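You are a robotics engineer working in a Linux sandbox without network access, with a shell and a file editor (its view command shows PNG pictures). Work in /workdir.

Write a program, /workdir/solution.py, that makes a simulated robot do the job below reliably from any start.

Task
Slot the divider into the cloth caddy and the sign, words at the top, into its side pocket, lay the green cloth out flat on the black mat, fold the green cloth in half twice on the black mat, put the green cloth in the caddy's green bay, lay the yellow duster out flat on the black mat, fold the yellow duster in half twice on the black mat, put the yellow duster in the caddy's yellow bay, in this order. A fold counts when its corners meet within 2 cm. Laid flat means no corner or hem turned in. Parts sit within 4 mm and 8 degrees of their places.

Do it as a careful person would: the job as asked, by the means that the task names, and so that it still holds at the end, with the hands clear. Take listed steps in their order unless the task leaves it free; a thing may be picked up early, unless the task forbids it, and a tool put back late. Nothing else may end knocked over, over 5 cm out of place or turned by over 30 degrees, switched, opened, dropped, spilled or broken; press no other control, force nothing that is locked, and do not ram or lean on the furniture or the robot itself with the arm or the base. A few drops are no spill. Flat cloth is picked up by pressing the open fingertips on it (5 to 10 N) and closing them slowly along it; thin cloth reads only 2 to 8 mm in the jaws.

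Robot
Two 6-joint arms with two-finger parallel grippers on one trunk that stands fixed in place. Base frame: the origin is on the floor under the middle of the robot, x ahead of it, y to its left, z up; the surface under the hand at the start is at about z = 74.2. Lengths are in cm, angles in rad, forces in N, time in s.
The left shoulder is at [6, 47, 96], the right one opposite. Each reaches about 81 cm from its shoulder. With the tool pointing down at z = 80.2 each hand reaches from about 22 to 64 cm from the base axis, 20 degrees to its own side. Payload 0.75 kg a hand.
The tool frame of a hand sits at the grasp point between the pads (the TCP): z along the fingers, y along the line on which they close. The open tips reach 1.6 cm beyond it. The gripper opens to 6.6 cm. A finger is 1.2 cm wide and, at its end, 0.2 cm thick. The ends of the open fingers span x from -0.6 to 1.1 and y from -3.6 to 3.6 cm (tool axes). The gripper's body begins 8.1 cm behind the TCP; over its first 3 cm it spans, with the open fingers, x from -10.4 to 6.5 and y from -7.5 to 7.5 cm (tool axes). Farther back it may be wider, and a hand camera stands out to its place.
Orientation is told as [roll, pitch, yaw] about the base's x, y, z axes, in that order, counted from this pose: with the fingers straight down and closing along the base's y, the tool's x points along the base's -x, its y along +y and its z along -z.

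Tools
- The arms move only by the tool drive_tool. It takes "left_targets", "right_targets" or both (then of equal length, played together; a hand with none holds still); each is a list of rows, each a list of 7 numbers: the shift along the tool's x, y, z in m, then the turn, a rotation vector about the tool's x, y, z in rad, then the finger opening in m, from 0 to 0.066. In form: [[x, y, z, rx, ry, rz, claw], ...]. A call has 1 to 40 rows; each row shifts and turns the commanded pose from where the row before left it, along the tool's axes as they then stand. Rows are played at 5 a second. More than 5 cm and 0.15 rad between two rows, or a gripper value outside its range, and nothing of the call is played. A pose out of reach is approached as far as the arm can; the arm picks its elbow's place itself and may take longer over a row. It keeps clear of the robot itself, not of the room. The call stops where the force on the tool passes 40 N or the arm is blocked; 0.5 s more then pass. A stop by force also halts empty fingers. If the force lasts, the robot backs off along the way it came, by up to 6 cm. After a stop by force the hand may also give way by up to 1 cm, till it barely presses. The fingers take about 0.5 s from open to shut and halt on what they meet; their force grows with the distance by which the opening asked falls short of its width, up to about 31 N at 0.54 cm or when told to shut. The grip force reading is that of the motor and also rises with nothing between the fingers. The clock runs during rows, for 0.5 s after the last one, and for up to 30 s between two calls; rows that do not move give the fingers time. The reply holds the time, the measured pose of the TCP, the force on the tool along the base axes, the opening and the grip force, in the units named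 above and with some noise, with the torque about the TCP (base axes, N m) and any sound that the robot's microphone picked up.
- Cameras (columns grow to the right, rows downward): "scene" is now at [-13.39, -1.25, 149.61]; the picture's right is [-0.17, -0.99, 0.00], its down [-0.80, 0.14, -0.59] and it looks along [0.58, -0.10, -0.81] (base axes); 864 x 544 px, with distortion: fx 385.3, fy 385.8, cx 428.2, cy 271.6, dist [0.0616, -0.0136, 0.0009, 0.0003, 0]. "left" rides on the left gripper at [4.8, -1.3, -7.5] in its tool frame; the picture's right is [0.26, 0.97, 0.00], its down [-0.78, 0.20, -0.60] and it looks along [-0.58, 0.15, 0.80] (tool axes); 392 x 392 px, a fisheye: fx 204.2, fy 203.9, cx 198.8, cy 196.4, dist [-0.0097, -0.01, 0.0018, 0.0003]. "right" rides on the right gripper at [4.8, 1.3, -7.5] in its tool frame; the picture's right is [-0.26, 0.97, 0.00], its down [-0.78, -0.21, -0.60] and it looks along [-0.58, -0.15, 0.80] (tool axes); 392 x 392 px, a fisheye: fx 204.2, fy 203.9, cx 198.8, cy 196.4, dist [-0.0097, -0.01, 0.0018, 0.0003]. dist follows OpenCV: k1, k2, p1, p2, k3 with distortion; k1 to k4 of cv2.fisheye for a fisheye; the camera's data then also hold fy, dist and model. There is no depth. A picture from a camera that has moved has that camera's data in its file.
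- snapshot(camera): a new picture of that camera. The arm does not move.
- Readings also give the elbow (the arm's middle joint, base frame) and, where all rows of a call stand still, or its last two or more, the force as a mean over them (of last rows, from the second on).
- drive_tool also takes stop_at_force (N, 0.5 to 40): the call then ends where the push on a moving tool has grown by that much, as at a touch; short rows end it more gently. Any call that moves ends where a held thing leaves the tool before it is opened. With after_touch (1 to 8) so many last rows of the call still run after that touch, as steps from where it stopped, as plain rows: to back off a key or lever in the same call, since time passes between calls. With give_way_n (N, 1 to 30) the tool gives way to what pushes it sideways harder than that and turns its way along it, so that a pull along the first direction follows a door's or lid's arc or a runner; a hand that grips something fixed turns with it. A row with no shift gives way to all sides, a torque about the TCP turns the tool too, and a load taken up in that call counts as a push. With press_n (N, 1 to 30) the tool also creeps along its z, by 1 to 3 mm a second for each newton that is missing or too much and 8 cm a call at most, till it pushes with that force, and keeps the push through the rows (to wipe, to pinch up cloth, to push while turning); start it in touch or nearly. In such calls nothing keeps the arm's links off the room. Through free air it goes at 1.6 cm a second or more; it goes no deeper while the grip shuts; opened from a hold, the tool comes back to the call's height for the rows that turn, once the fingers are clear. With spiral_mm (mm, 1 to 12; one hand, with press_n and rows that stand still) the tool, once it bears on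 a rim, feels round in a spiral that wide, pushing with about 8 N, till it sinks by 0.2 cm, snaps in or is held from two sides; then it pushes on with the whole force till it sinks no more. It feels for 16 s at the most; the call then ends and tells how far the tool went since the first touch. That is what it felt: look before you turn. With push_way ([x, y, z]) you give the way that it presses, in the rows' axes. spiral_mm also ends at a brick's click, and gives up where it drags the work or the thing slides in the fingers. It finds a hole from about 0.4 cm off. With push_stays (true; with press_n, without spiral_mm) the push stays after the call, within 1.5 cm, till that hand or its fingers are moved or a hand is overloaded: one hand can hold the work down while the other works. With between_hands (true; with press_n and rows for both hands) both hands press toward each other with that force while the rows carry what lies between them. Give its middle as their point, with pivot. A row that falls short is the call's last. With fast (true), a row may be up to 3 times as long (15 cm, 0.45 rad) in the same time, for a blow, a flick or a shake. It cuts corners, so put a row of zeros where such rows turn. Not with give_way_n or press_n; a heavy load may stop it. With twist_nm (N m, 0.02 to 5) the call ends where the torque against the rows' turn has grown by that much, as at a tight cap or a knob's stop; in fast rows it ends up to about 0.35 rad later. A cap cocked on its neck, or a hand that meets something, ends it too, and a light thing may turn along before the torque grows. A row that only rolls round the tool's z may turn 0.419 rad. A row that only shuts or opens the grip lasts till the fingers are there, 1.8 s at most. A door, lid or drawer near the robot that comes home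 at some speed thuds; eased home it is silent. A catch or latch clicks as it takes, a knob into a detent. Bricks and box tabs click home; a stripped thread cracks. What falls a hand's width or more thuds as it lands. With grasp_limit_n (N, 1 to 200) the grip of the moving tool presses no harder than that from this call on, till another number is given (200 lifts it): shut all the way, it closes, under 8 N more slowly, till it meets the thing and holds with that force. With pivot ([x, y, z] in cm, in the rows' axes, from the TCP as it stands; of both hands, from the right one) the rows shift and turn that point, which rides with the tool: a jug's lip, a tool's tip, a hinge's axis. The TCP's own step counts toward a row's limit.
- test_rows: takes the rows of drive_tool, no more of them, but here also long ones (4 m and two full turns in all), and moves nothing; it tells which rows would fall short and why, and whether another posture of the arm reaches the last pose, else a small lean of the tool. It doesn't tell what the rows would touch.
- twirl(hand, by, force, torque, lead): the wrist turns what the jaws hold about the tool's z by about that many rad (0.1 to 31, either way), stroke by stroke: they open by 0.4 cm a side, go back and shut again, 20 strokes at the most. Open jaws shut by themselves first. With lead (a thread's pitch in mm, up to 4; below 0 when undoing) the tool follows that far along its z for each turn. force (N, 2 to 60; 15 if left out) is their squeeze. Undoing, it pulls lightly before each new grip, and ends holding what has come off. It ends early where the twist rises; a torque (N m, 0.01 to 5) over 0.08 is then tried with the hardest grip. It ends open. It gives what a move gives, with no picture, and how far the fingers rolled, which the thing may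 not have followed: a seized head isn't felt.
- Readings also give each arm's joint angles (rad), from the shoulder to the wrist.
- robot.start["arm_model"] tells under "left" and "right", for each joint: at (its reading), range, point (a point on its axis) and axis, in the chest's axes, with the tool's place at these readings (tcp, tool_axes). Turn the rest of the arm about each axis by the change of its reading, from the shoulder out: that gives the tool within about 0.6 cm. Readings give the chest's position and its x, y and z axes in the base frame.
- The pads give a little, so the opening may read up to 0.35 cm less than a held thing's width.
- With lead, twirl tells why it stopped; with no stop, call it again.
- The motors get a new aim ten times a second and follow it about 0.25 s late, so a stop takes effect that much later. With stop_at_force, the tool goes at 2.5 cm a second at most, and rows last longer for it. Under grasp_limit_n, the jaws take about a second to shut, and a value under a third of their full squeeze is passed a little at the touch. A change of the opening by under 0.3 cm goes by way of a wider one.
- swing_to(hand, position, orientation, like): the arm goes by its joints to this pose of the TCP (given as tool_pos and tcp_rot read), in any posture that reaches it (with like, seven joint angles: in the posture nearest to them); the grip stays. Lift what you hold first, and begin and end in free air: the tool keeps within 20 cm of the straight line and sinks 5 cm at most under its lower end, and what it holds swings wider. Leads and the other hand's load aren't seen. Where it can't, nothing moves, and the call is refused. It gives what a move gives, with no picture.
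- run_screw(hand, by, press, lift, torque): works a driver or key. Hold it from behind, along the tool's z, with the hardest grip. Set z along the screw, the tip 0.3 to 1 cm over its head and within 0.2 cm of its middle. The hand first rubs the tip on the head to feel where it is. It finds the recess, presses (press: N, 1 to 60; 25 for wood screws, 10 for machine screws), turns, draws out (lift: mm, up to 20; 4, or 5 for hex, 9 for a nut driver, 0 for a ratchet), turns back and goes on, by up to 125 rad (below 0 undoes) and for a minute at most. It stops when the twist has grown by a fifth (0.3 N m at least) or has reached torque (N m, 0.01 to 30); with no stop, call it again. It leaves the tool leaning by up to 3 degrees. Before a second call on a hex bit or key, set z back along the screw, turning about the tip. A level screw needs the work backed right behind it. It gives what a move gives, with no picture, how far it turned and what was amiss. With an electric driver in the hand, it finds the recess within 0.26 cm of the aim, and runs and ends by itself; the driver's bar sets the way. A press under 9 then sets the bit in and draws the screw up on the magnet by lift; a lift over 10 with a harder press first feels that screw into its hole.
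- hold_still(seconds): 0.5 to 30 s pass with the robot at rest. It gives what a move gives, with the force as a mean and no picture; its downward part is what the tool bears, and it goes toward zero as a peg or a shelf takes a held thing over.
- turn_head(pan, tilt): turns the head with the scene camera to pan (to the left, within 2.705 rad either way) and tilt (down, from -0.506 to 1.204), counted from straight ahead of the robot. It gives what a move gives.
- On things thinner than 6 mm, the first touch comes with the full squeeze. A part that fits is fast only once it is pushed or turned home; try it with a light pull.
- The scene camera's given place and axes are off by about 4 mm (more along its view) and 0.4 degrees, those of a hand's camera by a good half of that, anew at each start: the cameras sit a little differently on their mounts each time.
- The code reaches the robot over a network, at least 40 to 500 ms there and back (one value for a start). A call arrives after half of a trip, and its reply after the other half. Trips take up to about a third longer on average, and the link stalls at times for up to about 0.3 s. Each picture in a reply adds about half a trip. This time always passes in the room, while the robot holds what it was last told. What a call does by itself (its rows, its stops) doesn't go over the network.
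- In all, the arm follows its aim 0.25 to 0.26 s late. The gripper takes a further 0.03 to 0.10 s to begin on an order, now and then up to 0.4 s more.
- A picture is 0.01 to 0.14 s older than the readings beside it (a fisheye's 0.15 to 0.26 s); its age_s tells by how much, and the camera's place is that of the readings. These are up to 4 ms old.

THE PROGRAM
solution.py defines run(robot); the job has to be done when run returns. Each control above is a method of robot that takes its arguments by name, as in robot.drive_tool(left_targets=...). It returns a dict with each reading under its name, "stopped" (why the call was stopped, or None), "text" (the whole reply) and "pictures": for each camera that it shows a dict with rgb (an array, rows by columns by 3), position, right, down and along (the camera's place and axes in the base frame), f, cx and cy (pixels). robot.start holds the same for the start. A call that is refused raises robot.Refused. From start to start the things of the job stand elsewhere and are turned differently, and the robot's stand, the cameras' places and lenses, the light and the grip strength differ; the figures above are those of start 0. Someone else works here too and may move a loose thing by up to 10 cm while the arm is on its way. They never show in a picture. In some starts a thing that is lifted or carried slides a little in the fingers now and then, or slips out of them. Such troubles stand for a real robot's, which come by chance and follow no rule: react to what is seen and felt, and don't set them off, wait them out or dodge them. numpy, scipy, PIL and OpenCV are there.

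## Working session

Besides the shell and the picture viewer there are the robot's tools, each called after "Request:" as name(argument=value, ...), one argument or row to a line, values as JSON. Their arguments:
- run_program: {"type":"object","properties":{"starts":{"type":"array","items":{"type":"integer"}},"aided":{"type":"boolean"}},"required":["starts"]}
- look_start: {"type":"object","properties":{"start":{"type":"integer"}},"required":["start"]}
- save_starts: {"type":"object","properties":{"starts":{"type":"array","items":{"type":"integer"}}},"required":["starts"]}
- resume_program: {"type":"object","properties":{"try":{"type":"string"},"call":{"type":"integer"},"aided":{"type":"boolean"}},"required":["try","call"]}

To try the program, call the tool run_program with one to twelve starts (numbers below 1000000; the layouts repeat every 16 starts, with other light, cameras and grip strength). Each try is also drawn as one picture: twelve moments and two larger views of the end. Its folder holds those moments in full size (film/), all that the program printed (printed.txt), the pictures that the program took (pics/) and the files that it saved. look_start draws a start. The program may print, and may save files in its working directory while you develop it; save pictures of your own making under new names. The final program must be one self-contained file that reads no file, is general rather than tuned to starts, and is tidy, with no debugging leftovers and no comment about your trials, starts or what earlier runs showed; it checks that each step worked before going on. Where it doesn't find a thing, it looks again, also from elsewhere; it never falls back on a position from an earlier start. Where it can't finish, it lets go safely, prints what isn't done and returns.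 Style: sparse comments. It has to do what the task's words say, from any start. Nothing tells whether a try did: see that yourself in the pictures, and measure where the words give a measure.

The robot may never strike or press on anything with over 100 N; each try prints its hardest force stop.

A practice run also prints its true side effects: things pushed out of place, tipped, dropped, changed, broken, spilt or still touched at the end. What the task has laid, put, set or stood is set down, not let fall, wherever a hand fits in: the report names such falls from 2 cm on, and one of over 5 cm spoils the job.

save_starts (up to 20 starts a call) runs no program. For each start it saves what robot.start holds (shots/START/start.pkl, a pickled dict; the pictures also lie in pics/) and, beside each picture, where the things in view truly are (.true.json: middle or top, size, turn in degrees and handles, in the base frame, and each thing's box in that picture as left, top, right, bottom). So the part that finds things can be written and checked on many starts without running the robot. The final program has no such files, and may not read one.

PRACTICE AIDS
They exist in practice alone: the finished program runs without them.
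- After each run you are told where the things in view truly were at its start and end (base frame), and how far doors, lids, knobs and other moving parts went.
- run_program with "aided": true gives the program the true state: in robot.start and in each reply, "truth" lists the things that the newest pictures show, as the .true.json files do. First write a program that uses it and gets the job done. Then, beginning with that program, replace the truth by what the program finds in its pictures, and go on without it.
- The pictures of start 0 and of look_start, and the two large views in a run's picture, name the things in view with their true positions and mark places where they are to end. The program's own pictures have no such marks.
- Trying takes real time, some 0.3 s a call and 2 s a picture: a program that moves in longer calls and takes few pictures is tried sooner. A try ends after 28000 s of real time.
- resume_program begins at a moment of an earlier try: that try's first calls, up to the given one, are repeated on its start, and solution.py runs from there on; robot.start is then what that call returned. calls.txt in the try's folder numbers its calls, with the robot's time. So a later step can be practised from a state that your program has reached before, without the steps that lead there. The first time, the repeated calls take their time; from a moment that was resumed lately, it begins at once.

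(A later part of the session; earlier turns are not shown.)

```bash
cd /workdir && cat src/f_outline.py src/g_hands.py
```

```text
class Corner:
    """A convex point of an outline, with the directions of the edges that leave it."""

    def __init__(self, outline, index):
        self.index = index
        lines, bend = [], 0.0
        for way in (1, -1):
            points = outline.stretch(index + 3 * way, index + 15 * way)
            middle = points.mean(0)
            _, spread, axes = np.linalg.svd(points - middle)
            lines.append((middle, axes[0] * np.sign(axes[0] @ (points[-1] - points[0]))))
            bend += spread[1] / np.sqrt(len(points))
        (a, self.ahead), (b, self.behind) = lines
        self.angle = float(np.arccos(np.clip(self.ahead @ self.behind, -1, 1)))
        self.xy = outline.points[index]
        meet = a + self.ahead * np.linalg.lstsq(np.c_[self.ahead, -self.behind], b - a, rcond=None)[0][0]
        blunt = norm(meet - self.xy)
        if blunt < 0.8:
            self.xy = meet
        self.inward = unit(self.ahead + self.behind)
        self.quality = float(np.exp(-((self.angle - np.pi / 2) / 0.4) ** 2 - (blunt / 0.9) ** 2 - (bend / 0.25) ** 2))
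        self.sharpness = float(np.clip((2.2 - outline.wedge(index)) / 0.8, 0, 1))


class Outline:
    """A cloth seen from above; its points run anticlockwise, a grid step apart."""

    def __init__(self, plan, mask, z):
        self.plan, self.mask, self.z = plan, mask, z
        self.area = mask.sum() * plan.step ** 2
        self.centre = plan.xy[mask].mean(0)
        self.field = plan.distance(~mask) - plan.distance(mask)
        rim = max(cv2.findContours(mask.astype(np.uint8), cv2.RETR_EXTERNAL, cv2.CHAIN_APPROX_NONE)[0], key=len)
        points = ndi.gaussian_filter1d(plan.low + rim[:, 0, ::-1] * plan.step, 1.0, axis=0, mode="wrap")
        if cv2.contourArea(points.astype(np.float32), True) < 0:
            points = points[::-1]
        points = np.vstack([points, points[:1]])
        way = np.r_[0, np.cumsum(np.linalg.norm(np.diff(points, axis=0), axis=1))]
        self.points = np.stack([np.interp(np.arange(0, way[-1], plan.step), way, p) for p in points.T], 1)
        into, onward = self.points - np.roll(self.points, 8, 0), np.roll(self.points, -8, 0) - self.points
        turning = wrap(np.arctan2(onward[:, 1], onward[:, 0]) - np.arctan2(into[:, 1], into[:, 0]))
        peaks = (turning == ndi.maximum_filter1d(turning, 15, mode="wrap")) & (turning > 0.45)
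        self.corners = [Corner(self, int(k)) for k in np.flatnonzero(peaks)]

    def stretch(self, first, last):
        way = 1 if last >= first else -1
        return self.points[np.arange(first, last + way, way) % len(self.points)]

    def wedge(self, index):
        a, tip, b = self.points[(index + np.array([-8, 0, 8])) % len(self.points)]
        return float(np.arccos(np.clip(unit(a - tip) @ unit(b - tip), -1, 1)))

    def corner_near(self, xy, within=3.0):
        near = [c for c in self.corners if norm(c.xy - xy) < within]
        return min(near, key=lambda c: norm(c.xy - xy) - 2 * c.sharpness, default=None)

    def between(self, a, b):
        return self.stretch(a.index, a.index + (b.index - a.index) % len(self.points))

    def inside(self, xy):
        """Distance from the rim, negative outside."""
        return self.plan.value(self.field, xy, -9.0)

    def between_rims(self, xy, way):
        """How far along way from xy the cloth begins and ends, on a few lines side by side."""
        steps = np.arange(-30, 30, 0.1)
        lines = (self.inside(xy + aside * left_of(way) + np.outer(steps, way)).ravel() > 0 for aside in np.arange(-3, 3.1, 1.0))
        return np.array([steps[line][[0, -1]] for line in lines if line.any()])

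    def rim(self, xy, inward):
        """Where a line coming inward past xy first meets the cloth."""
        line = xy + np.outer(np.arange(-3.5, 4, 0.1), inward)
        depth = self.inside(line)
        enters = np.flatnonzero((depth[:-1] <= 0) & (depth[1:] > 0))
        return line[enters[0]] + 0.05 * inward if len(enters) else None


def cloth_share(view, colour):
    """For each pixel, how much of it the cloth covers; NaN where the fingers hide the view."""
    rgb = view.rgb.astype(np.float32) * (TABLE_COLOUR / view.balance).astype(np.float32)
    rough = view.classes == colour
    core, rest = morph(rough, cv2.MORPH_ERODE, 1), ~morph(rough, cv2.MORPH_DILATE, 1) & (view.classes > 0)

    def nearby(where):
        weight = cv2.GaussianBlur(where.astype(np.float32), (0, 0), 1.5)[..., None]
        return cv2.GaussianBlur(rgb * where[..., None], (0, 0), 1.5) / np.maximum(weight, 1e-4), weight[..., 0] > 0.01

    (cloth, has_cloth), (ground, has_ground) = nearby(core), nearby(rest)
    share = ((rgb - ground) * (cloth - ground)).sum(-1) / np.maximum(((cloth - ground) ** 2).sum(-1), 1)
    share = np.where(has_cloth & has_ground & ~core & ~rest, np.clip(share, 0, 1), rough)
    return np.where(view.classes > 0, share, np.nan).astype(np.float32)


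BITE = 2.7
PINCH_OPENING = 4.5
HOVER = 5.0
LEANS = (0.1, 0.0, 0.2, -0.1, 0.3, -0.2, 0.4, -0.3, 0.5, -0.4, 0.6, -0.5)
DECK, DECK_SIZE = Pose([0, 0, 60]), (31, 80, 62)
HAND_BLOCKS = (((0, 0, -0.7), (2.4, 8, 4.6)), ((0, 0, -5.5), (4, 12.9, 5.2)), ((0, 0, -9.8), (7, 15, 3.4)),
               ((-6.8, 0, -11), (7.6, 6, 5.9)), ((5, 0, -7.7), (3, 5.4, 2.6)), ((0, 0, -17), (6, 7, 12)))


class Mishap(Exception):
    """The cloth slipped, or was not where it had been seen."""


class Pinch:
    """A place for the open fingertips; the hand's picture is checked within radius of point."""

    def __init__(self, arm, pose, point, radius, along=None, cost=0.0):
        self.arm, self.pose, self.point, self.radius, self.along, self.cost = arm, pose, point, radius, along, cost
        self.outer, self.offset, self.bite = 0.0, 0.0, BITE


def gap(*hands):
    """Clearance between two hands, each given as its arm and pose."""
    return min(box_distance(pose @ arm.body(pose.grip), other @ Pose(centre), size)
               for (arm, pose), (_, other) in (hands, hands[::-1]) for centre, size in HAND_BLOCKS)


def cant_towards(direction, facing, cant):
    return cant * np.sign(direction @ left_of(heading(facing)))


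class Hands:
    """Seeing, pinching, carrying and letting go of cloth."""

    def __init__(self, world):
        self.world, self.rig = world, world.rig
        self.held, self.missed = {}, []

    def seen(self, view, colour, plan, z):
        return sample(cloth_share(view, colour), view.project(at(plan.xy, z)), np.nan)

    def outline(self, colour, height=0.15):
        """The cloth as the head sees it, or None."""
        world, plan = self.world, self.world.plan
        view = world.overview()
        world.track_caddy(view)
        label = plan.fill(rectangle(world.bay(colour), LABEL_SIZE, 0.8))
        mask = (self.seen(view, colour, plan, SURFACE + height) > 0.45) & ~label
        for blob in blobs(morph(mask, cv2.MORPH_CLOSE, 1), 700):
            if world.table[blob].mean() > 0.4:
                return Outline(plan, ndi.binary_fill_holes(blob), SURFACE + height)
        return None

    def look(self, colour, height=0.15):
        self.stand_by()
        outline = self.outline(colour, height)
        if outline is None and not self.held:
            self.rig.park()
            for pan, tilt in ((0.0, 0.0), (0.45, 0.0), (-0.45, 0.0), (0.0, 0.25)):
                self.world.glance(pan, tilt)
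                outline = outline or self.outline(colour, height)
            self.world.glance(0.0, 0.0)
        DBG_look(self, colour, outline)
        if outline is None:
            raise Mishap("the cloth is not in sight")
        return outline

    def room(self, arm, pose):
        """Clearance of a hand from the caddy, what stands in it, the wall and the robot."""
        world, points = self.world, pose @ arm.body(pose.grip)
        plates = [plate.distance(points, world.caddy @ plate.seat) for plate in world.fitted]
        return min(plates + [world.caddy_gap(points), world.mat.pos[0] + 30 - points[:, 0].max(), box_distance(points, DECK, DECK_SIZE)])

    def fitting(self, arm, tip, yaw, opening, cant=0.0, leans=LEANS):
        """Poses with the open fingertips at tip that the arm reaches and has room for."""
        other, fingers = self.rig.other(arm), tip + np.outer(np.linspace(-0.5, 0.5, 7) * opening, at(left_of(heading(yaw)), 0.0))
        if self.world.caddy_gap(fingers) < 0.8:
            return
        for lean in leans:
            pose = tips_at(tip, hand_axes(yaw, lean, cant), opening)
            if arm.reaches(pose.raised(-0.7), pose, slack=X.slack) and arm.reaches(pose.raised(HOVER + 1), slack=X.slack - 0.4) and self.room(arm, pose) > 0.8:
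                if other not in self.held or gap((arm, pose), (other, other.goal.opened(0.0))) > 3.0:
                    yield abs(lean - 0.05) + 0.1 * abs(arm.roll(pose)), pose

    def edge_pinches(self, arm, outline, corner, ahead, offsets=(1.5, 2.2, 3.0, 4.0, 5.0)):
        """Ways of pinching an edge beside a corner with one fingertip on the cloth, the best first."""
        along = corner.ahead if ahead else corner.behind
        found = []
        for skew in (0, 0.2, -0.2, 0.4, -0.4):
            across = heading(angle_of(along) + skew + (np.pi / 2 if ahead else -np.pi / 2))
            for offset in offsets:
                rim = outline.rim(corner.xy + offset * along, across)
                if rim is not None and outline.inside(rim + BITE * across) > 1.0:
                    break
            else:
                continue
            tip = at(rim + (BITE - PINCH_OPENING / 2) * across, SURFACE)
            if box_distance(tip[None], self.world.caddy, TRAY_SIZE) < 0 or tip[0] < self.world.edge + 2:
                continue
            extra = 2 * abs(skew) + 0.3 * abs(offset - offsets[0]) + sum(norm(rim - spot) < 3 for spot in self.missed)
            for flip in (0, np.pi):
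                for cost, pose in islice(self.fitting(arm, tip, angle_of(along) + skew + flip, PINCH_OPENING), 4):
                    pinch = Pinch(arm, pose, rim, 5.5, heading(angle_of(along) + skew), cost + extra + 0.1 * flip)
                    pinch.outer, pinch.offset = -np.sign(across @ pose.axes[:2, 1]), offset
                    found.append(pinch)
        return sorted(found, key=lambda p: p.cost)

    def ridge_pinches(self, arm, tip, along, radius, opening=4.0, leans=LEANS, flips=(0, np.pi), cant=0.0):
        """Ways of raising a ridge that runs through tip, with both fingertips on the cloth, the best first."""
        found = [Pinch(arm, pose, tip[:2], radius, along, cost + 0.1 * flip) for flip in flips
                 for cost, pose in islice(self.fitting(arm, tip, angle_of(along) + flip, opening, cant * np.cos(flip), leans), 5)]
        return sorted(found, key=lambda p: p.cost)

    @staticmethod
    def together(first, second, least=3.5):
        pairs = sorted(product(first[:12], second[:12]), key=lambda p: p[0].cost + p[1].cost)
        return next((list(pair) for pair in pairs if gap(*((p.arm, p.pose) for p in pair)) > least), None)

    def hover(self, poses, height=SURFACE + 12):
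        """Brings hands to poses by a way above the things on the table."""
        paths = {}
        for arm, pose in poses.items():
            here = arm.goal
            far = norm((here.pos - pose.pos)[:2]) > 3 or abs(wrap(here.facing - pose.facing)) > 0.5
            away = here.raised(far * max(height - here.tip[2], 0), arm.aim.grip)
            above = (pose.raised(far * max(z - pose.tip[2], 0)) for z in height - np.arange(8))
            paths[arm] = [away if arm.reaches(away) else arm.reaching(away.tip, away.facing, grip=away.grip),
                          next(filter(arm.reaches, above), pose), pose]
        self.carry(paths, 24, rest=1)

    def locate(self, pinch, outline, colour, follow):
        """How far the hand is to move by its own picture; unless it is to follow the cloth, that is only checked."""
        arm, point = pinch.arm, pinch.point
        view = self.world.close_up(arm, learn=False)
        own = view.tool.twist_to(arm.pose) * [1, 1, 0, 0, 0, 1]
        if not pinch.radius:
            return own
        other = self.rig.other(arm)
        body = other.pose @ other.body(other.width)
        body = body[(body - view.pos) @ view.axes[:, 2] > 1]
        if len(body) > 2:
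            cv2.fillConvexPoly(view.classes, cv2.convexHull(view.project(body).astype(np.int32)), 0)
        patch = Plan(point - pinch.radius, point + pinch.radius, 0.2 + pinch.radius / 100)
        share = self.seen(view, colour, patch, outline.z)
        known = np.isfinite(share) & (np.linalg.norm(patch.xy - point, axis=-1) < pinch.radius)
        known &= np.abs(outline.inside(patch.xy)) < (5.5 if pinch.radius < 6 else 2.0)
        if known.sum() < 200:
            return own
        shift = np.zeros(2)
        for step, count in ((0.3, 8), (0.06, 4)):
            shifts = shift + step * np.array(list(product(range(-count, count + 1), repeat=2)))
            expected = np.clip(0.5 + 3 * outline.inside(patch.xy[known] - shifts[:, None]), 0, 1)
            misfit = np.abs(expected - share[known]).mean(1) + 0.008 * (shifts ** 2).sum(1)
            shift = shifts[misfit.argmin()]
        P('   locate', arm.name, shift, own[:2], view.fitted, round(misfit.min(), 3), known.sum()); DBG_aim(view, point, outline, shift)
        if misfit.min() > 0.25 - 0.05 * follow or norm(shift) > (2.6 if follow and misfit.min() < 0.12 else 1.8):
            self.missed.append(point)
            raise Mishap("the cloth is not where it was seen")
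        return own + np.r_[shift, 0, 0, 0, 0] * follow

    def reach_for(self, pinches, outline, colour, exact):
        """Brings the open fingertips onto the cloth."""
        self.hover({p.arm: p.pose.raised(HOVER) for p in pinches})
        for p in pinches:
            p.pose = p.pose.twisted(self.locate(p, outline, colour, not exact))
        self.carry({p.arm: p.pose.raised(1.5) for p in pinches}, 10, rest=1)
        self.rig.settle(*(p.arm for p in pinches), within=0.2, angle=0.012 if exact else 0.025, rounds=2 + exact, weights=(1, 1, 0.4))
        self.carry({p.arm: p.pose.raised(-0.3) for p in pinches}, 4)
        for _ in range(3 * exact):
            misses = {p: at(p.pose.tip - p.arm.pose.tip, 0.0) for p in pinches}
            P('   touch', [np.r_[miss @ p.pose.axes[:, 1], norm(miss)] for p, miss in misses.items()])
            off = [p for p, miss in misses.items() if abs(miss @ p.pose.axes[:, 1]) > 0.08 or norm(miss) > 0.5]
            if not off:
                break
            self.carry({p.arm: p.pose.raised(1.5) for p in off}, 8)
            for p in off:
                p.arm.trim[:3] += 0.8 * misses[p]
            self.carry({p.arm: [p.pose.raised(1.5), p.pose.raised(-0.3)] for p in off}, 4)

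    def rub(self, arms, openings, force, shifts=None):
        """Presses the fingertips down while they open or close."""
        forces = dict(zip(arms, np.broadcast_to(force, len(arms))))
        touch = {arm: arm.aim.raised(arm.read.pos[2] - arm.aim.pos[2]) for arm in arms}
        stopped = self.rig.play({arm: [Pose(p.pos, p.axes, p.grip, (forces[arm] + 2) * k) for k in (0.4, 0.7, 1, 1)] for arm, p in touch.items()},
                                grasp_limit_n=200)
        rows = {}
        for arm, p in touch.items():
            push, way = forces[arm] + 2 + np.clip(forces[arm] - arm.force[2], -5, 5), np.zeros(3) if shifts is None else shifts[arm]
            # the slight sway keeps the rows at their pace
            rows[arm] = [Pose(p.pos + p.axes[:, 0] * 0.012 * (k % 2) + way * (grip - openings[0]), p.axes, grip, push) for k, grip in enumerate(openings)]
        return stopped or self.rig.play(rows)

    def nip(self, pinches, force, shifts=None):
        """Closes the fingertips along the cloth, going on if it springs free on the way."""
        arms, opening = [p.arm for p in pinches], pinches[0].pose.grip
        for _ in range(6):
            stopped = self.rub(arms, np.r_[np.linspace(opening, 0, int(2 * opening) + 2), 0, 0], force, shifts)
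            opening = min(arm.width for arm in arms)
            if "left the tool" not in (stopped or "") or opening < 0.1:
                break
        return stopped

    def take(self, pinches, outline, colour, force=11.0, exact=False):
        self.reach_for(pinches, outline, colour, exact)
        self.grasped(pinches, self.nip(pinches, force))

    def grasped(self, pinches, stopped):
        for p in pinches:
            P('   pinched', p.arm.name, p.arm.width, 'at', p.point, p.arm.pose.tip - p.pose.tip, p.arm.force, ROBOT[0].time)
            self.held[p.arm] = p
        self.missed += [p.point for p in pinches]
        self.check(stopped)
        self.carry({p.arm: p.arm.pose.raised(2.5, 0.0) for p in pinches}, 8)
        self.missed = []

    def check(self, stopped):
        lost = [arm for arm in self.held if arm.width < 0.05 or "left the tool" in (stopped or "") and f"({arm.name} hand)" in stopped]
        for arm in lost:
            del self.held[arm]
        if lost or stopped:
            raise Mishap("the cloth slipped" if lost else stopped)

    def carry(self, paths, speed, **options):
        self.check(self.rig.move(paths, speed, **options))

    def insist(self, paths, speed, **options):
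        """A motion that is taken up again after a stop."""
        for _ in range(3):
            if not self.rig.move(paths, speed, **options):
                break

    def let_go(self, *arms):
        """Sets pinched edges down: the inner fingertip stays while the outer one strokes the hem out."""
        if not arms:
            return
        self.rig.move({arm: arm.goal.raised(SURFACE + 0.1 + 0.3 * arm.width - arm.goal.tip[2]) for arm in arms}, 8, stop_at_force=18)
        paths = {}
        for arm in arms:
            here, pinch = arm.goal, self.held.pop(arm)
            opening = pinch.bite + 0.8
            opened = here.shifted((unit(at(here.axes[:, 1], 0.0)) * pinch.outer + UP * abs(here.axes[2, 1])) * opening / 2, opening)
            paths[arm] = [opened, opened.raised(2.5), opened.raised(5.0, 6.0)]
        self.insist(paths, 10, grip_speed=4.5)

    def stroke(self, pinches, outline, colour):
        """Smooths corners: the inner fingertip holds the cloth while the outer one slides out over the corner."""
        arms = [p.arm for p in pinches]
        self.reach_for(pinches, outline, colour, False)
        self.rub(arms, np.r_[0.6, 0.6, np.linspace(0.6, 6.2, 9), 6.2], X.iron, {p.arm: p.pose.axes[:, 1] * np.sign(p.pose.axes[:2, 1] @ p.along) / 2 for p in pinches})
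        self.insist({arm: arm.goal.raised(4.0) for arm in arms}, 10)

    def lift_free(self):
        paths = {arm: [arm.goal.raised(0.5, max(arm.aim.grip, 3.0)), arm.goal.raised(max(SURFACE + 8 - arm.goal.tip[2], 0.5), PINCH_OPENING)]
                 for arm in self.rig.arms if arm not in self.held}
        if paths:
            self.insist(paths, 10)

    def recover(self):
        """Sets down on the mat whatever is still held."""
        mat = self.world.mat.pos
        self.lift_free()
        for attempt in range(2):
            try:
                self.stand_by()
                paths = {}
                for arm in self.held:
                    here, end = arm.goal, mat[:2] + (4, arm.side * (12 if len(self.held) > 1 else 3))
                    if here.tip[2] > SURFACE + 3.5 or box_distance(here.tip[None], self.world.mat, (*MAT_SIZE, 9)) > 0:
                        paths[arm] = [arm.reaching(at(xy, z), here.facing, 0.1, grip=0.0) for xy, z in
                                      ((here.tip, max(here.tip[2], SURFACE + 18)), (end - (12, 0), SURFACE + 22), (end, SURFACE + 2))]
                if paths:
                    self.carry(paths, 15)
                break
            except Mishap:
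                continue
        self.let_go(*self.held)

    def stand_by(self):
        """Takes the free hands out of the head's view of the mat."""
        poses = {}
        for arm in self.rig.arms:
            pose = tips_at(np.array([self.world.mat.pos[0] - 11, arm.side * 36, SURFACE + 19]), hand_axes(-arm.side * 1.0), PINCH_OPENING)
            if arm not in self.held and norm(arm.goal.pos - pose.pos) > 3:
                poses[arm] = pose
        if poses:
            self.hover(poses)

    def pair(self, middle, span, facings, angle=np.pi / 2, cant=0.0):
        """Poses of both hands holding a line; cant turns the fingers towards the robot."""
        reach, poses = at(heading(angle), 0.0) * span / 2, []
        for arm, facing in zip(self.rig.arms, facings):
            lean = (0.15 + max(24 - span, 0) * 0.045) * np.cos(facing - angle - (arm.side + 1) * np.pi / 2)
            poses.append(arm.reaching(middle + arm.side * reach, facing, lean, cant_towards(-heading(0.0), facing, cant), 0.0, 1.3))
        return poses

    def both(self, pairs, speed, **options):
        self.carry(dict(zip(self.rig.arms, zip(*pairs))), speed, **options)

    def span(self):
        return norm(self.rig.left.pose.tip - self.rig.right.pose.tip)

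    def hang(self, middle, span):
        """Lifts what both hands hold and brings it across in front of the robot; gives the hands' headings."""
        arms = self.rig.arms
        a, b = (arm.goal.tip for arm in arms)
        start, angle = (a + b) / 2, angle_of(a - b)
        facings, turns = np.array([arm.goal.facing for arm in arms]), np.zeros(2)
        for k, arm in enumerate(arms):
            # each hand turns its part of the cloth towards the other hand, the way that its last joint allows
            end = wrap(facings[k] - arm.side * np.pi / 2 - angle_of(self.held[arm].along) - arm.bearing(middle))
            turns[k] = end - wrap(facings[k] - arm.bearing(arm.goal.pos)) + arm.bearing(middle) - arm.bearing(arm.goal.pos)
        self.both([self.pair(at(start + (middle - start) * share, start[2] + (middle[2] - start[2]) * rise), span,
                             facings + turns * share, angle + wrap(np.pi / 2 - angle) * share)
                   for share, rise in ((0.05, 0.3), (0.2, 0.6), (0.5, 0.85), (0.8, 0.97), (1, 1))], 18, rest=1)
        return facings + turns

    def over_edge(self, length, end, height):
        """Way (x, z, share of the cant) that draws a hanging cloth over the table's edge, which combs it straight."""
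        edge, low = self.world.edge, max(0.45 * length, 6.5)
        return [(x, SURFACE + z, cant) for x, z, cant in (
            (edge - 3.5, length + 3, 0.5), (edge - 3.5, low, 1), (edge + 4, 0.6 * low, 1), (end - 4, height + 1, 1), (end, height, 1))]
```

```bash
cd /workdir && cat src/h_spread.py
```

```text
class Spreader:
    """Opens a cloth out: what trails when it is drawn over the mat is always one of its corners or hems."""

    def __init__(self, hands, colour, side, thickness):
        self.hands, self.world, self.rig = hands, hands.world, hands.rig
        self.colour, self.side, self.thickness = colour, side, thickness
        mat = self.world.mat.pos
        self.near = mat[0] - MAT_SIZE[0] / 2 + 2.0
        self.middle = mat[1] + np.clip(-mat[1], -1.5, 1.5)
        self.rng = np.random.default_rng(0)
        self.doubtful, self.share, self.stale, self.smoothed, self.crosswise = [], 0.0, 0, 0, False

    def square(self, outline):
        """The corners of the spread cloth, anticlockwise from the near right one, and by how much each falls short."""
        box = cv2.boxPoints(cv2.minAreaRect(outline.points.astype(np.float32)))
        box = np.array(sorted(box, key=lambda p: angle_of(p - outline.centre)), float)
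        sides = np.linalg.norm(box - np.roll(box, 1, 0), axis=1)
        short = -outline.inside(box)
        P('   square', round(outline.area / self.side ** 2, 3), sides[:2], short, self.world.on_mat(outline))
        spread = outline.area > 0.92 * self.side ** 2 and np.abs(sides - self.side).max() < 1.8 and short.max() < 3
        return (box, short) if spread and self.world.on_mat(outline, 0.5) else (None, None)

    @staticmethod
    def bulge(outline, a, b):
        return np.abs((outline.between(a, b) - a.xy) @ left_of(unit(b.xy - a.xy))).max()

    def hems(self, outline):
        """Pairs of corners that seem to be the ends of one hem, the likeliest first."""
        found = []
        for a, b in product(outline.corners, repeat=2):
            length = norm(a.xy - b.xy) / self.side
            if 0.72 < length < 1.07 and len(outline.between(a, b)) * outline.plan.step < 1.25 * length * self.side:
                nearness = left_of(unit(b.xy - a.xy))[0]
                score = a.quality + b.quality + 0.2 * abs(nearness) - 3 * max(0.97 - length, 0) - 0.15 * self.bulge(outline, a, b)
                score -= 0.5 * sum(norm(c.xy - xy) < 6 for c in (a, b) for xy in self.doubtful)
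                if score > 0.3 and (nearness > -0.5 or not self.hands.held):
                    found.append((score + self.rng.uniform(0, 0.1), a, b))
        return sorted(found, key=lambda f: -f[0])

    def hem_pinches(self, outline):
        hands, rig = self.hands, self.rig
        held, hands.held, pair = hands.held, {}, None
        for score, a, b in self.hems(outline)[:3]:
            P('   hem', round(score, 2), a.xy, b.xy)
            left, right = (a, b) if a.xy[1] > b.xy[1] else (b, a)
            pair = pair or hands.together(hands.edge_pinches(rig.left, outline, left, left is a),
                                          hands.edge_pinches(rig.right, outline, right, right is a))
        hands.held = held
        return pair

    def tip_pinch(self, arm, outline, depth, partner=None):
        """A pinch at the corner that lies farthest by the measure depth."""
        farthest = max((depth(c.xy) for c in outline.corners), default=0)
        found = []
        for corner in outline.corners:
            # seen from the head, raised folds look like corners on the far side
            hidden = max(-corner.inward @ unit(corner.xy), 0) * (outline.area < 0.4 * self.side ** 2 and partner is None)
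            cost = 0.4 * (farthest - depth(corner.xy)) - corner.sharpness + hidden + self.rng.uniform(0, 0.2)
            # held exactly on its diagonal, a cloth hides one free corner under the other
            opposite = partner is not None and norm(corner.xy - partner) > self.side + 6.5
            for ahead in (True, False) if cost < 2 else ():
                options = {"offsets": (5.0, 6.0, 4.0)} if opposite else {}
                for pinch in self.hands.edge_pinches(arm, outline, corner, ahead, **options)[:1]:
                    towards = 0 if partner is None else pinch.along @ unit(partner - pinch.point)
                    found.append((cost + 0.6 * pinch.cost - 0.5 * towards, pinch))
        return min(found, key=lambda f: f[0])[1] if found else None

    def take_one_layer(self, pinches, outline):
        """Where an edge pinch has caught several layers, a light one farther in takes only the top one."""
        hands, again = self.hands, []
        hands.take(pinches, outline, self.colour)
        for p in pinches:
            pose = p.pose.shifted(-2.2 * p.outer * unit(at(p.pose.axes[:, 1], 0.0)) + at(p.along, 0.0) * 1.5)
            if p.arm.width > 0.18 + 1.3 * self.thickness and p.arm.reaches(pose) and hands.room(p.arm, pose) > 0.8:
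                again.append(Pinch(p.arm, pose, p.point, 0.0, p.along))
                again[-1].outer, again[-1].offset, again[-1].bite = p.outer, p.offset + 1.5, 5.7
        if again:
            hands.let_go(*(p.arm for p in again))
            hands.take(again, outline, self.colour, 8.0 + 2 * (self.share > 0.8))

    def any_pinch(self, outline):
        """A pinch somewhere on the cloth, for when no corner can be had."""
        hands, plan = self.hands, outline.plan
        spots = plan.xy[outline.field > min(2.5, 0.6 * outline.field.max())]
        for spot in spots[self.rng.permutation(len(spots))[:25]]:
            for arm, yaw in product(self.rig.arms, (0.0, np.pi / 2)):
                pinches = hands.ridge_pinches(arm, at(spot, SURFACE + 0.9), heading(self.world.caddy.yaw + yaw), 0.0, 5.5)
                if pinches and spot[0] > self.world.edge + 3:
                    return pinches[0]
        raise Mishap("the cloth is out of reach")

    def trail(self, arm):
        """One hand lets the cloth hang free and draws it out along the table."""
        hands, here, x = self.hands, arm.goal, self.near + 7.5
        top = self.side * 1.41
        if arm is self.rig.left:
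            first, way = max(self.world.mat.pos[1] - 12, -12), ((0, top), (14, top - 14), (28, 12), (38, 4), (44, 2))
        else:
            first, way = self.world.mat.pos[1] + 10, ((-6, top), (0, top - 10), (-8, 14), (-16, 4), (-19, 2))
        tips = [np.array([x, first + y, SURFACE + z]) for y, z in way]
        tips = [at(here.tip + share * (tips[0] - here.tip), SURFACE + z) for share, z in ((0.1, 16), (0.5, top - 5))] + tips
        path = [arm.reaching(tips[0], here.facing)]
        path += [arm.reaching(tip, -arm.side * max(abs(arm.bearing(tip)), 0.9), 0.15) for tip in tips[1:]]
        hands.carry({arm: path[:3]}, 20, rest=4)
        hands.carry({arm: path[3:]}, 20)
        self.crosswise = False
        if arm is self.rig.right:
            hands.let_go(arm)

    def spread(self):
        """Both hands let the cloth hang free, pull it taut and draw it onto the mat."""
        hands, arms = self.hands, self.rig.arms
        span = norm(arms[0].goal.tip - arms[1].goal.tip) - 0.3
        hang = np.array([self.near + 6, self.middle, SURFACE + self.side + 3])
        facings = hands.hang(hang, span)
        while span < 1.41 * self.side - 2:
            span += 2.0
            hands.both([hands.pair(hang, span, facings)], 8, rest=1)
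            P('   span', round(span, 1), round(hands.span(), 1))
            if span - hands.span() > 0.8:
                break
        span = hands.span() - 0.6
        is_hem = abs(span + sum(p.offset for p in hands.held.values()) - self.side) < 3
        length = np.interp(span, [self.side - 2, 1.41 * self.side - 5], [self.side - 1.5, 0.75 * self.side])
        # a pinched hem stays turned in unless it leads the way
        leading = np.array([hands.held[arm].outer * arm.goal.axes[0, 1] for arm in arms])
        towards = is_hem and (leading < 0).all()
        if towards:
            end = self.near + 1.5
            way = [(end + x, SURFACE + z, cant) for x, z, cant in (
                (length + 4, length + 2, -1), (length - 1, length - 2, -1), (0.6 * length, 0.58 * length, -1),
                (0.3 * length, 0.22 * length, -0.6), (3, 2.5, 0), (0, 1.2, 0))]
        else:
            end = self.near + length + 0.8
            way = [(x, z, cant * (x < end - 5)) for x, z, cant in hands.over_edge(length, end, 1.2)]
        middle = self.middle - is_hem * (hands.held[arms[0]].offset - hands.held[arms[1]].offset) / 2
        while middle < self.middle + 8 and hands.room(arms[1], hands.pair(at([end, middle], SURFACE), span, facings)[1].opened(4.5)) < 1.0:
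            middle += 0.5
        pairs = [hands.pair(np.array([x, middle, z]), span, facings, cant=0.3 * cant) for x, z, cant in way]
        P('   spread', round(span, 1), 'hem', is_hem, 'leading', leading, 'middle', middle)
        hands.both(pairs[:1], 15, rest=3)
        hands.both(pairs[1:], [20] * (len(pairs) - 2) + [10])
        self.doubtful = [arm.goal.tip[:2] for arm, lead in zip(arms, leading) if (lead < 0) != towards]
        self.crosswise = not is_hem
        if is_hem:
            hands.let_go(*arms)

    def strokes(self, arm, corner, centre):
        """Ways of stroking out over a corner, the best first."""
        for skew in (0.0, 0.3, -0.3, 0.55, -0.55):
            outward = heading(angle_of(corner - centre) + skew)
            start = corner + 1.9 * unit(centre - corner) - 3.0 * outward
            found = []
            for p in self.hands.ridge_pinches(arm, at(start, SURFACE), left_of(outward), 0.0, 0.6, cant=-X.scant):
                end, p.along = p.pose.shifted(at(2.8 * outward, 0.0), 6.2), outward
                if self.hands.room(arm, end) > 0.5 and arm.reaches(end):
                    found.append(p)
            if found:
                break
        return found

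    def smooth(self, outline, corners, short):
        for pair in ((3, 0), (2, 1)):
            options = [self.strokes(arm, corners[k], corners.mean(0)) for arm, k in zip(self.rig.arms, pair) if short[k] > X.short]
            pinches = len(options) > 1 and self.hands.together(*options) or [found[0] for found in options if found][:1]
            P('   smooth', [len(found) for found in options], len(pinches))
            if pinches:
                self.hands.stroke(pinches, outline, self.colour)

    def open_further(self, outline):
        hands, rig, held = self.hands, self.rig, list(self.hands.held)
        self.share = share = outline.area / self.side ** 2
        self.smoothed = 0
        self.stale = 0 if share > 0.8 else self.stale
        pinches = self.hem_pinches(outline) if share > 0.48 and len(held) != 1 and self.stale < 2 else None
        if pinches:
            self.stale += 1
            hands.let_go(*held)
            self.take_one_layer(pinches, outline)
            return self.spread()
        if held:
            keeper = min(held[::-1], key=lambda arm: hands.held[arm].offset > 3.5 or not hands.held[arm].outer)
            hold = keeper.goal.tip[:2]
            hands.let_go(*(arm for arm in held if arm is not keeper))
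            pinch = self.tip_pinch(rig.other(keeper), outline, (lambda xy: -xy[0]) if self.crosswise else lambda xy: norm(xy - hold), hold)
            if pinch is None or norm(pinch.point - hold) < 14 or len(hands.missed) > 1:
                return hands.let_go(keeper)
            self.take_one_layer([pinch], outline) if self.crosswise else hands.take([pinch], outline, self.colour)
            return self.spread()
        self.stale = 0
        pinch = len(hands.missed) < 3 and self.tip_pinch(rig.left, outline, lambda xy: 0.0)
        if pinch and share > 0.4:
            self.take_one_layer([pinch], outline)
        else:
            pinch = pinch or self.any_pinch(outline)
            hands.take([pinch], outline, self.colour)
        return self.trail(pinch.arm)

    def carry_on(self):
        """After a mishap: a corner that is still held is kept for the next step."""
        hands = self.hands
        try:
            hands.lift_free()
            if len(hands.held) == 1:
                arm, = hands.held
                if arm.goal.tip[2] > SURFACE + 5:
                    hands.stand_by()
                    return self.trail(arm)
                if self.share < 0.6:
                    return
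        except Mishap:
            pass
        hands.recover()

    def work_on(self, outline):
        """Takes the next step towards a flat cloth; gives its corners once it is."""
        corners, short = (None, None) if self.hands.held else self.square(outline)
        if corners is not None:
            measure(TOP[0], 'flat%d' % self.smoothed, outline); P('M   short', short)
            if short.max() > X.short and self.smoothed < X.smooth:
                self.smoothed += 1
                return self.smooth(outline, corners, short)
            if short.max() < X.accept:
                return corners
        self.open_further(outline)
        return None
```

```bash
cd /workdir && cat src/i_fold.py
```

```text
class Folder:
    """Folds by pinching along the middle: the halves hang together and are drawn down onto the mat."""

    def __init__(self, spreader):
        self.spreader, self.hands, self.world, self.rig = spreader, spreader.hands, spreader.world, spreader.rig
        self.colour, self.side, self.thickness = spreader.colour, spreader.side, spreader.thickness

    @staticmethod
    def box(outline, side):
        """The outline's four corners, anticlockwise, beginning with the two that lie towards side."""
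        points = cv2.boxPoints(cv2.minAreaRect(outline.points.astype(np.float32)))
        points = sorted(points, key=lambda p: wrap(angle_of(p - outline.centre) - angle_of(side) - np.pi / 2))
        corners = [outline.corner_near(p, 2.0) for p in points]
        return np.array([p if c is None else c.xy for p, c in zip(points, corners)])

    def release(self, arms, under=-UP, opening=2.4):
        """Opens the hands without moving the finger under the spine, and draws them back along the fingers."""
        paths = {}
        for arm in arms:
            here = arm.goal
            way = here.axes[:, 1] * -np.sign(here.axes[:, 1] @ under)
            opened = here.shifted(at(way, abs(way[2])) * opening / 2, opening)
            paths[arm] = [opened, opened.shifted(-3 * here.axes[:, 2]), opened.shifted(-4 * here.axes[:, 2] + 3 * UP, opening + 1.5)]
        self.hands.held.clear()
        self.hands.insist(paths, 8, grip_speed=4, grasp_limit_n=200)

    def middle_pinches(self, corners, inset=2.2):
        near_right, far_right, far_left, near_left = corners
        # the half that ends on top comes out longer, and the other one is to show under it
        share = 0.5 - (0.3 + 0.7 * self.thickness) / self.side
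        left, right = near_left + share * (far_left - near_left), near_right + share * (far_right - near_right)
        along = unit(left - right)
        return self.hands.together(*(self.hands.ridge_pinches(arm, at(end - arm.side * inset * along, SURFACE), -arm.side * along, 16, X.open1)
                                     for arm, end in zip(self.rig.arms, (left, right))))

    def fold_once(self, outline, pinches):
        hands, spreader, length = self.hands, self.spreader, self.side / 2 - 1.5
        span = norm(pinches[0].pose.tip - pinches[1].pose.tip) - 0.3
        hands.take(pinches, outline, self.colour, X.force1, exact=True)
        DBG_note(self, 'nip1')
        facings = hands.hang(np.array([spreader.near + 6, spreader.middle, SURFACE + length + 3]), span)
        middle = max(self.world.mat.pos[1] - 3.9, -4.0)
        way = hands.over_edge(length, spreader.near + length - 0.4 - 0.17 * middle, 1.3)
        pairs = [hands.pair(np.array([x, middle, z]), span, facings, cant=0.45 * cant) for x, z, cant in way]
        hands.both(pairs[:1], 12, rest=3)
        hands.both(pairs[1:], 10, rest=1)
        DBG_note(self, 'laid1')
        self.release(self.rig.arms)

    def cross_pinches(self, outline):
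        """Two ridges across the halved cloth, so close together that the left hand leans over the right one's camera."""
        hands, corners = self.hands, self.box(outline, heading(0.0))
        hem, along = corners[2:].mean(0), unit(left_of(corners[3] - corners[2]))
        along *= np.sign(along[0])
        depth = np.median(outline.between_rims(hem, along), 0)
        # the half that ends on top comes out longer, most of all at the hem
        for inset, short in ((0, 0), (-0.4, 0), (0, -0.4), (-0.4, -0.4), (0.4, -0.5), (-0.8, 0.4), (-0.8, -0.5), (-0.9, 1.0), (0.9, -0.7)):
            near, far = (at(hem + x * along - (X.bias * self.thickness + aside) * left_of(along), SURFACE + self.thickness)
                         for x, aside in ((depth[0] + X.inset + inset, X.aside), (depth[1] - X.far - short, 0.0)))
            pair = hands.together(hands.ridge_pinches(self.rig.left, near, along, 16, X.opening, (0.45, 0.55, 0.63), [0]),
                                  hands.ridge_pinches(self.rig.right, far, along, 16, X.opening, (0.15, 0.07, 0.0, -0.08, -0.16, -0.24), [0]), 2.5)
            if pair:
                P('M   cross', inset, short, depth)
                return pair
        raise Mishap("the cloth is out of reach")

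    def fold_again(self, outline):
        hands, arms, length = self.hands, self.rig.arms, self.side / 2 - 1.5
        near, far = pinches = self.cross_pinches(outline)
        P('M   leans', [round(float(np.arcsin(p.pose.axes[0, 2])), 2) for p in pinches], *[np.round(p.pose.tip[:2], 1) for p in pinches])
        hands.hover({near.arm: near.pose.shifted(at(-2.9 * near.along, HOVER)), far.arm: far.pose.raised(HOVER)})
        hands.reach_for(pinches, outline, self.colour, True)
        DBG_rec(self, 'touch2')
        stopped = hands.nip(pinches, 6 + 53 * self.thickness)
        DBG_rec(self, 'nip2')
        hands.held.update({p.arm: p for p in pinches})
        hands.check(stopped)
        start = level((near.pose.tip + far.pose.tip) / 2, near.pose.tip[2], angle_of(near.along))
        # any pull between the hands would draw the inner layer out of the fingers
        slack = max(norm(near.pose.tip - far.pose.tip) - hands.span(), 0) + X.slk
        holds = {p.arm: (start.inverse() @ p.pose).shifted([p.arm.side * slack / 2, 0, 0]) for p in pinches}

        def carried(frames):
            return {arm: [(frame @ hold).opened(0.0) for frame in frames] for arm, hold in holds.items()}

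        nearest = self.spreader.near + length + 0.5
        ends = np.arange(np.clip(self.world.bay(self.colour).pos[0] + 5, nearest, nearest + X.out), nearest - 1, -1.5)
        for end, cant, y in product(ends, (0.55, 0.45, 0.35, 0.25, 0.12), np.maximum((-4, -6, -2, 0), self.world.mat.pos[1] - 5.5)):
            frames = [Pose([x, y, z], turn([0, share * (cant if x > 35 else 0.45), 0]) @ turn(-UP * np.pi / 2))
                      for x, z, share in hands.over_edge(length, end, 1.3 + 2 * self.thickness)]
            if all(arm.reaches(*path[-2:], slack=0.3) and hands.room(arm, path[-1]) > 1 for arm, path in carried(frames).items()):
                break
        P('M   bar', end, cant, y)
        lifted = start.shifted([-2, -1, length + 3 - self.thickness])
        turning = [level(lifted.pos + share ** 2 * (frames[0].pos - lifted.pos), lifted.pos[2], start.yaw - share * (np.pi / 2 + start.yaw))
                   for share in (0.2, 0.4, 0.6, 0.8)]
        hands.carry(carried([start.raised(2.5), lifted]), 10, rest=1, grasp_limit_n=X.sq)
        self.rig.settle(*arms, within=0.4, angle=0.04, rounds=1)
        DBG_rec(self, 'lift2')
        hands.carry(carried([*turning, frames[0]]), 12, rest=3)
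        DBG_rec(self, 'hang2'); DBG_shot(self, near.arm, 'hang2')
        hands.carry(carried(frames[1:]), 10, rest=1)
        DBG_rec(self, 'laid2')
        self.release(arms)

    def take_vertex(self, outline, arm):
        """Where the two folds meet, one fingertip holds the cloth down while the other gathers all its layers."""
        hands, corners = self.hands, cv2.boxPoints(cv2.minAreaRect(outline.points.astype(np.float32)))
        vertex = max(corners, key=lambda p: p @ self.outward)
        inward = unit(corners.mean(0) - vertex)
        rim, opening, cant = outline.rim(vertex, inward), X.vbite + 1.1, X.scoop * self.thickness
        if rim is None:
            raise Mishap("the folds do not meet")
        tip = at(rim + inward * (X.vbite - opening / 2 * np.cos(cant)), SURFACE + opening / 2 * np.sin(cant))
        _, pose = next(hands.fitting(arm, tip, angle_of(-left_of(inward)), opening, cant), (0, None))
        if pose is None:
            raise Mishap("the cloth is out of reach")
        pinch = Pinch(arm, pose, rim, 12)
        hands.reach_for([pinch], outline, self.colour, False)
        DBG_shot(self, arm, 're1')
        stopped = hands.nip([pinch], X.scforce, {arm: at(-inward * np.cos(cant), np.sin(cant)) / 2})
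        DBG_shot(self, arm, 're2'); DBG_rec(self, 'nip3')
        hands.grasped([pinch], stopped)
        P('M   vertex', arm.width, round(norm(rim - vertex), 1))
        return inward

    def relay(self, outline, comb):
        hands, arm, height = self.hands, self.rig.right, 1.3 + 2 * self.thickness
        inward, length = self.take_vertex(outline, arm), 19.8 - X.vbite
        here, my = arm.goal, self.world.mat.pos[1]
        up = arm.reaching(at(here.tip[:2] + 0.7 * length * inward, SURFACE + length + 4), here.facing, 0.1, 0.0, 0.0)
        if comb:
            self.outward = heading(0.0)
            path = [arm.reaching(np.array([x, max(my - 8, -9), z]), np.pi / 2, 0.1, 0.5 * cant - 0.2 * (x > 45), 0.0)
                    for x, z, cant in hands.over_edge(length, self.spreader.near + length - 1.5, height)]
        else:
            self.outward = heading(-np.pi / 4)
            frame = level((46, my - 9), SURFACE, np.pi / 4)
            path = [arm.reaching(frame @ [0, y, z], frame.yaw, 0.1, cant, 0.0) for y, z, cant in (
                (length + 4, length + 3, 0.0), (length - 1, length - 2, 0.3), (0.6 * length, 0.58 * length, 0.5), (0.3 * length, 0.25 * length, 0.5), (0, height, X.ecant))]
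        hands.carry({arm: [up, path[0]]}, 10, rest=5)
        DBG_note(self, 'hang3')
        hands.carry({arm: path[1:]}, 9, rest=1)
        DBG_note(self, 'laid3')
        self.release([arm], under=at(self.outward, 0.0))

    def stow(self, outline):
        """Draws the cloth over a corner of its bay's rim and down into the bay."""
        hands, arm, height = self.hands, self.rig.right, 1.3 + 2 * self.thickness
        inward, length = self.take_vertex(outline, arm), 19.8 - X.vbite
        here, bay = arm.goal, self.world.bay(self.colour) @ level((0, 0), 0.0, np.pi / 4)
        end, top = X.vend + X.vbite, X.top or length + 4
        path = [arm.reaching(at(here.tip[:2] + 0.03 * top ** 2 * inward, SURFACE + top), here.facing, 0.1, 0.0, 0.0)]
        path += [arm.reaching(bay @ [0, y, z], bay.yaw, 0.15, cant, 0.0) for y, z, cant in (
            (18, top, 0.2), (11, X.tow, X.tcant), (end + 0.55 * length, 0.7 * X.tow, X.tcant), (end + 0.2 * length, 5, 0.6 * X.tcant), (end, height, 0.08))]
        P('M   stow', 'room', [round(hands.room(arm, p), 1) for p in path], path[-1].axes[:, 2])
        hands.carry({arm: path[:2]}, 10, rest=3)
        DBG_note(self, 'hang3')
        hands.carry({arm: path[2:]}, 8, rest=1)
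        DBG_note(self, 'laid3')
        self.release([arm], under=-bay.axes[:, 1])

    def neat(self, outline, folds):
        """Whether the outline is that of the cloth so often folded, with its corners together."""
        short, long = sorted(cv2.minAreaRect(outline.points.astype(np.float32))[1])
        half = self.side / 2
        P('   neat', folds, round(short, 2), round(long, 2), round(outline.area / short / long, 3))
        if folds == 1:
            return half - 1 < short < half + X.f1 and abs(long - self.side) < 1.5 and outline.area > 0.88 * short * long
        return half - 1 < short and long < half + X.f2 and outline.area > 0.85 * short * long

    def from_above(self, xy, z):
        """The cloth around xy as the right hand sees it, or None."""
        hands, arm = self.hands, self.rig.right
        turns = (hand_axes(arm.bearing(xy), lean) for lean in np.arange(-0.15, 0.8, 0.1))
        poses = [Pose(at(xy, z) - axes @ [2.3, 1.3, 20.5], axes, OPEN) for axes in turns]
        hands.hover({arm: next(filter(arm.reaches, poses), poses[-1])})
        view, plan = self.world.close_up(arm, learn=False), Plan(xy - 19, xy + 19, 0.25)
        found = blobs(morph(hands.seen(view, self.colour, plan, z) > 0.45, cv2.MORPH_CLOSE, 1), 700)
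        outline = Outline(plan, ndi.binary_fill_holes(found[0]), z) if found else None
        DBG_above(self, view, plan, z, outline)
        return outline

    def stowed(self):
        bay = self.world.bay(self.colour)
        outline = self.from_above(bay.pos[:2], bay.pos[2] + 3 * self.thickness)
        measure(self, 'stow', outline)
        return outline is not None and self.neat(outline, 2) and np.abs(bay.inverse() @ at(outline.points, 0.0))[:, :2].max() < BAY_SIZE / 2 + 0.6

    def work(self):
        """Lays the cloth out, folds it twice and stows it; each step is checked, and a poor one is made again."""
        hands, spreader, folds, retries = self.hands, self.spreader, 0, 0
        for _ in range(X.looks):
            try:
                outline = hands.look(self.colour, 0.15 + folds * self.thickness)
                if ROBOT[0].time > X.until: raise Trouble('time')
                if folds:
                    measure(self, 'f%d' % folds, outline)
                if folds == 2 and not self.neat(outline, 2):
                    folds, retries = 1, retries + 1
                if folds and (retries > 2 or not self.neat(outline, folds) or not self.world.on_mat(outline, 0.5 + 3 * (folds == 2))):
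                    P('M   AGAIN')
                    folds = retries = 0
                if folds == 0:
                    corners = spreader.work_on(outline)
                    pinches = corners is not None and self.middle_pinches(corners)
                    if pinches:
                        folds, spreader.smoothed = 1, 0
                        self.fold_once(outline, pinches)
                    elif corners is not None:
                        spreader.open_further(outline)
                elif folds == 1:
                    folds, self.outward = 2, heading(-np.pi / 4)
                    self.fold_again(outline)
                else:
                    retries += 1
                    above = self.from_above(outline.centre, SURFACE + 3 * self.thickness) or outline
                    measure(self, 'f2h', above)
                    if X.ops:
                        op, retries = X.ops.pop(0), 0
                        P('M   OP', op)
                        self.relay(above, op)
                        continue
                    self.stow(above)
                    if self.stowed() or X.once:
                        return
                    folds = 0
            except Mishap as mishap:
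                P('M   mishap', ROBOT[0].n, str(mishap)[:60])
                hands.recover() if folds else spreader.carry_on()
        raise Trouble("it is not folded and in its bay")
```

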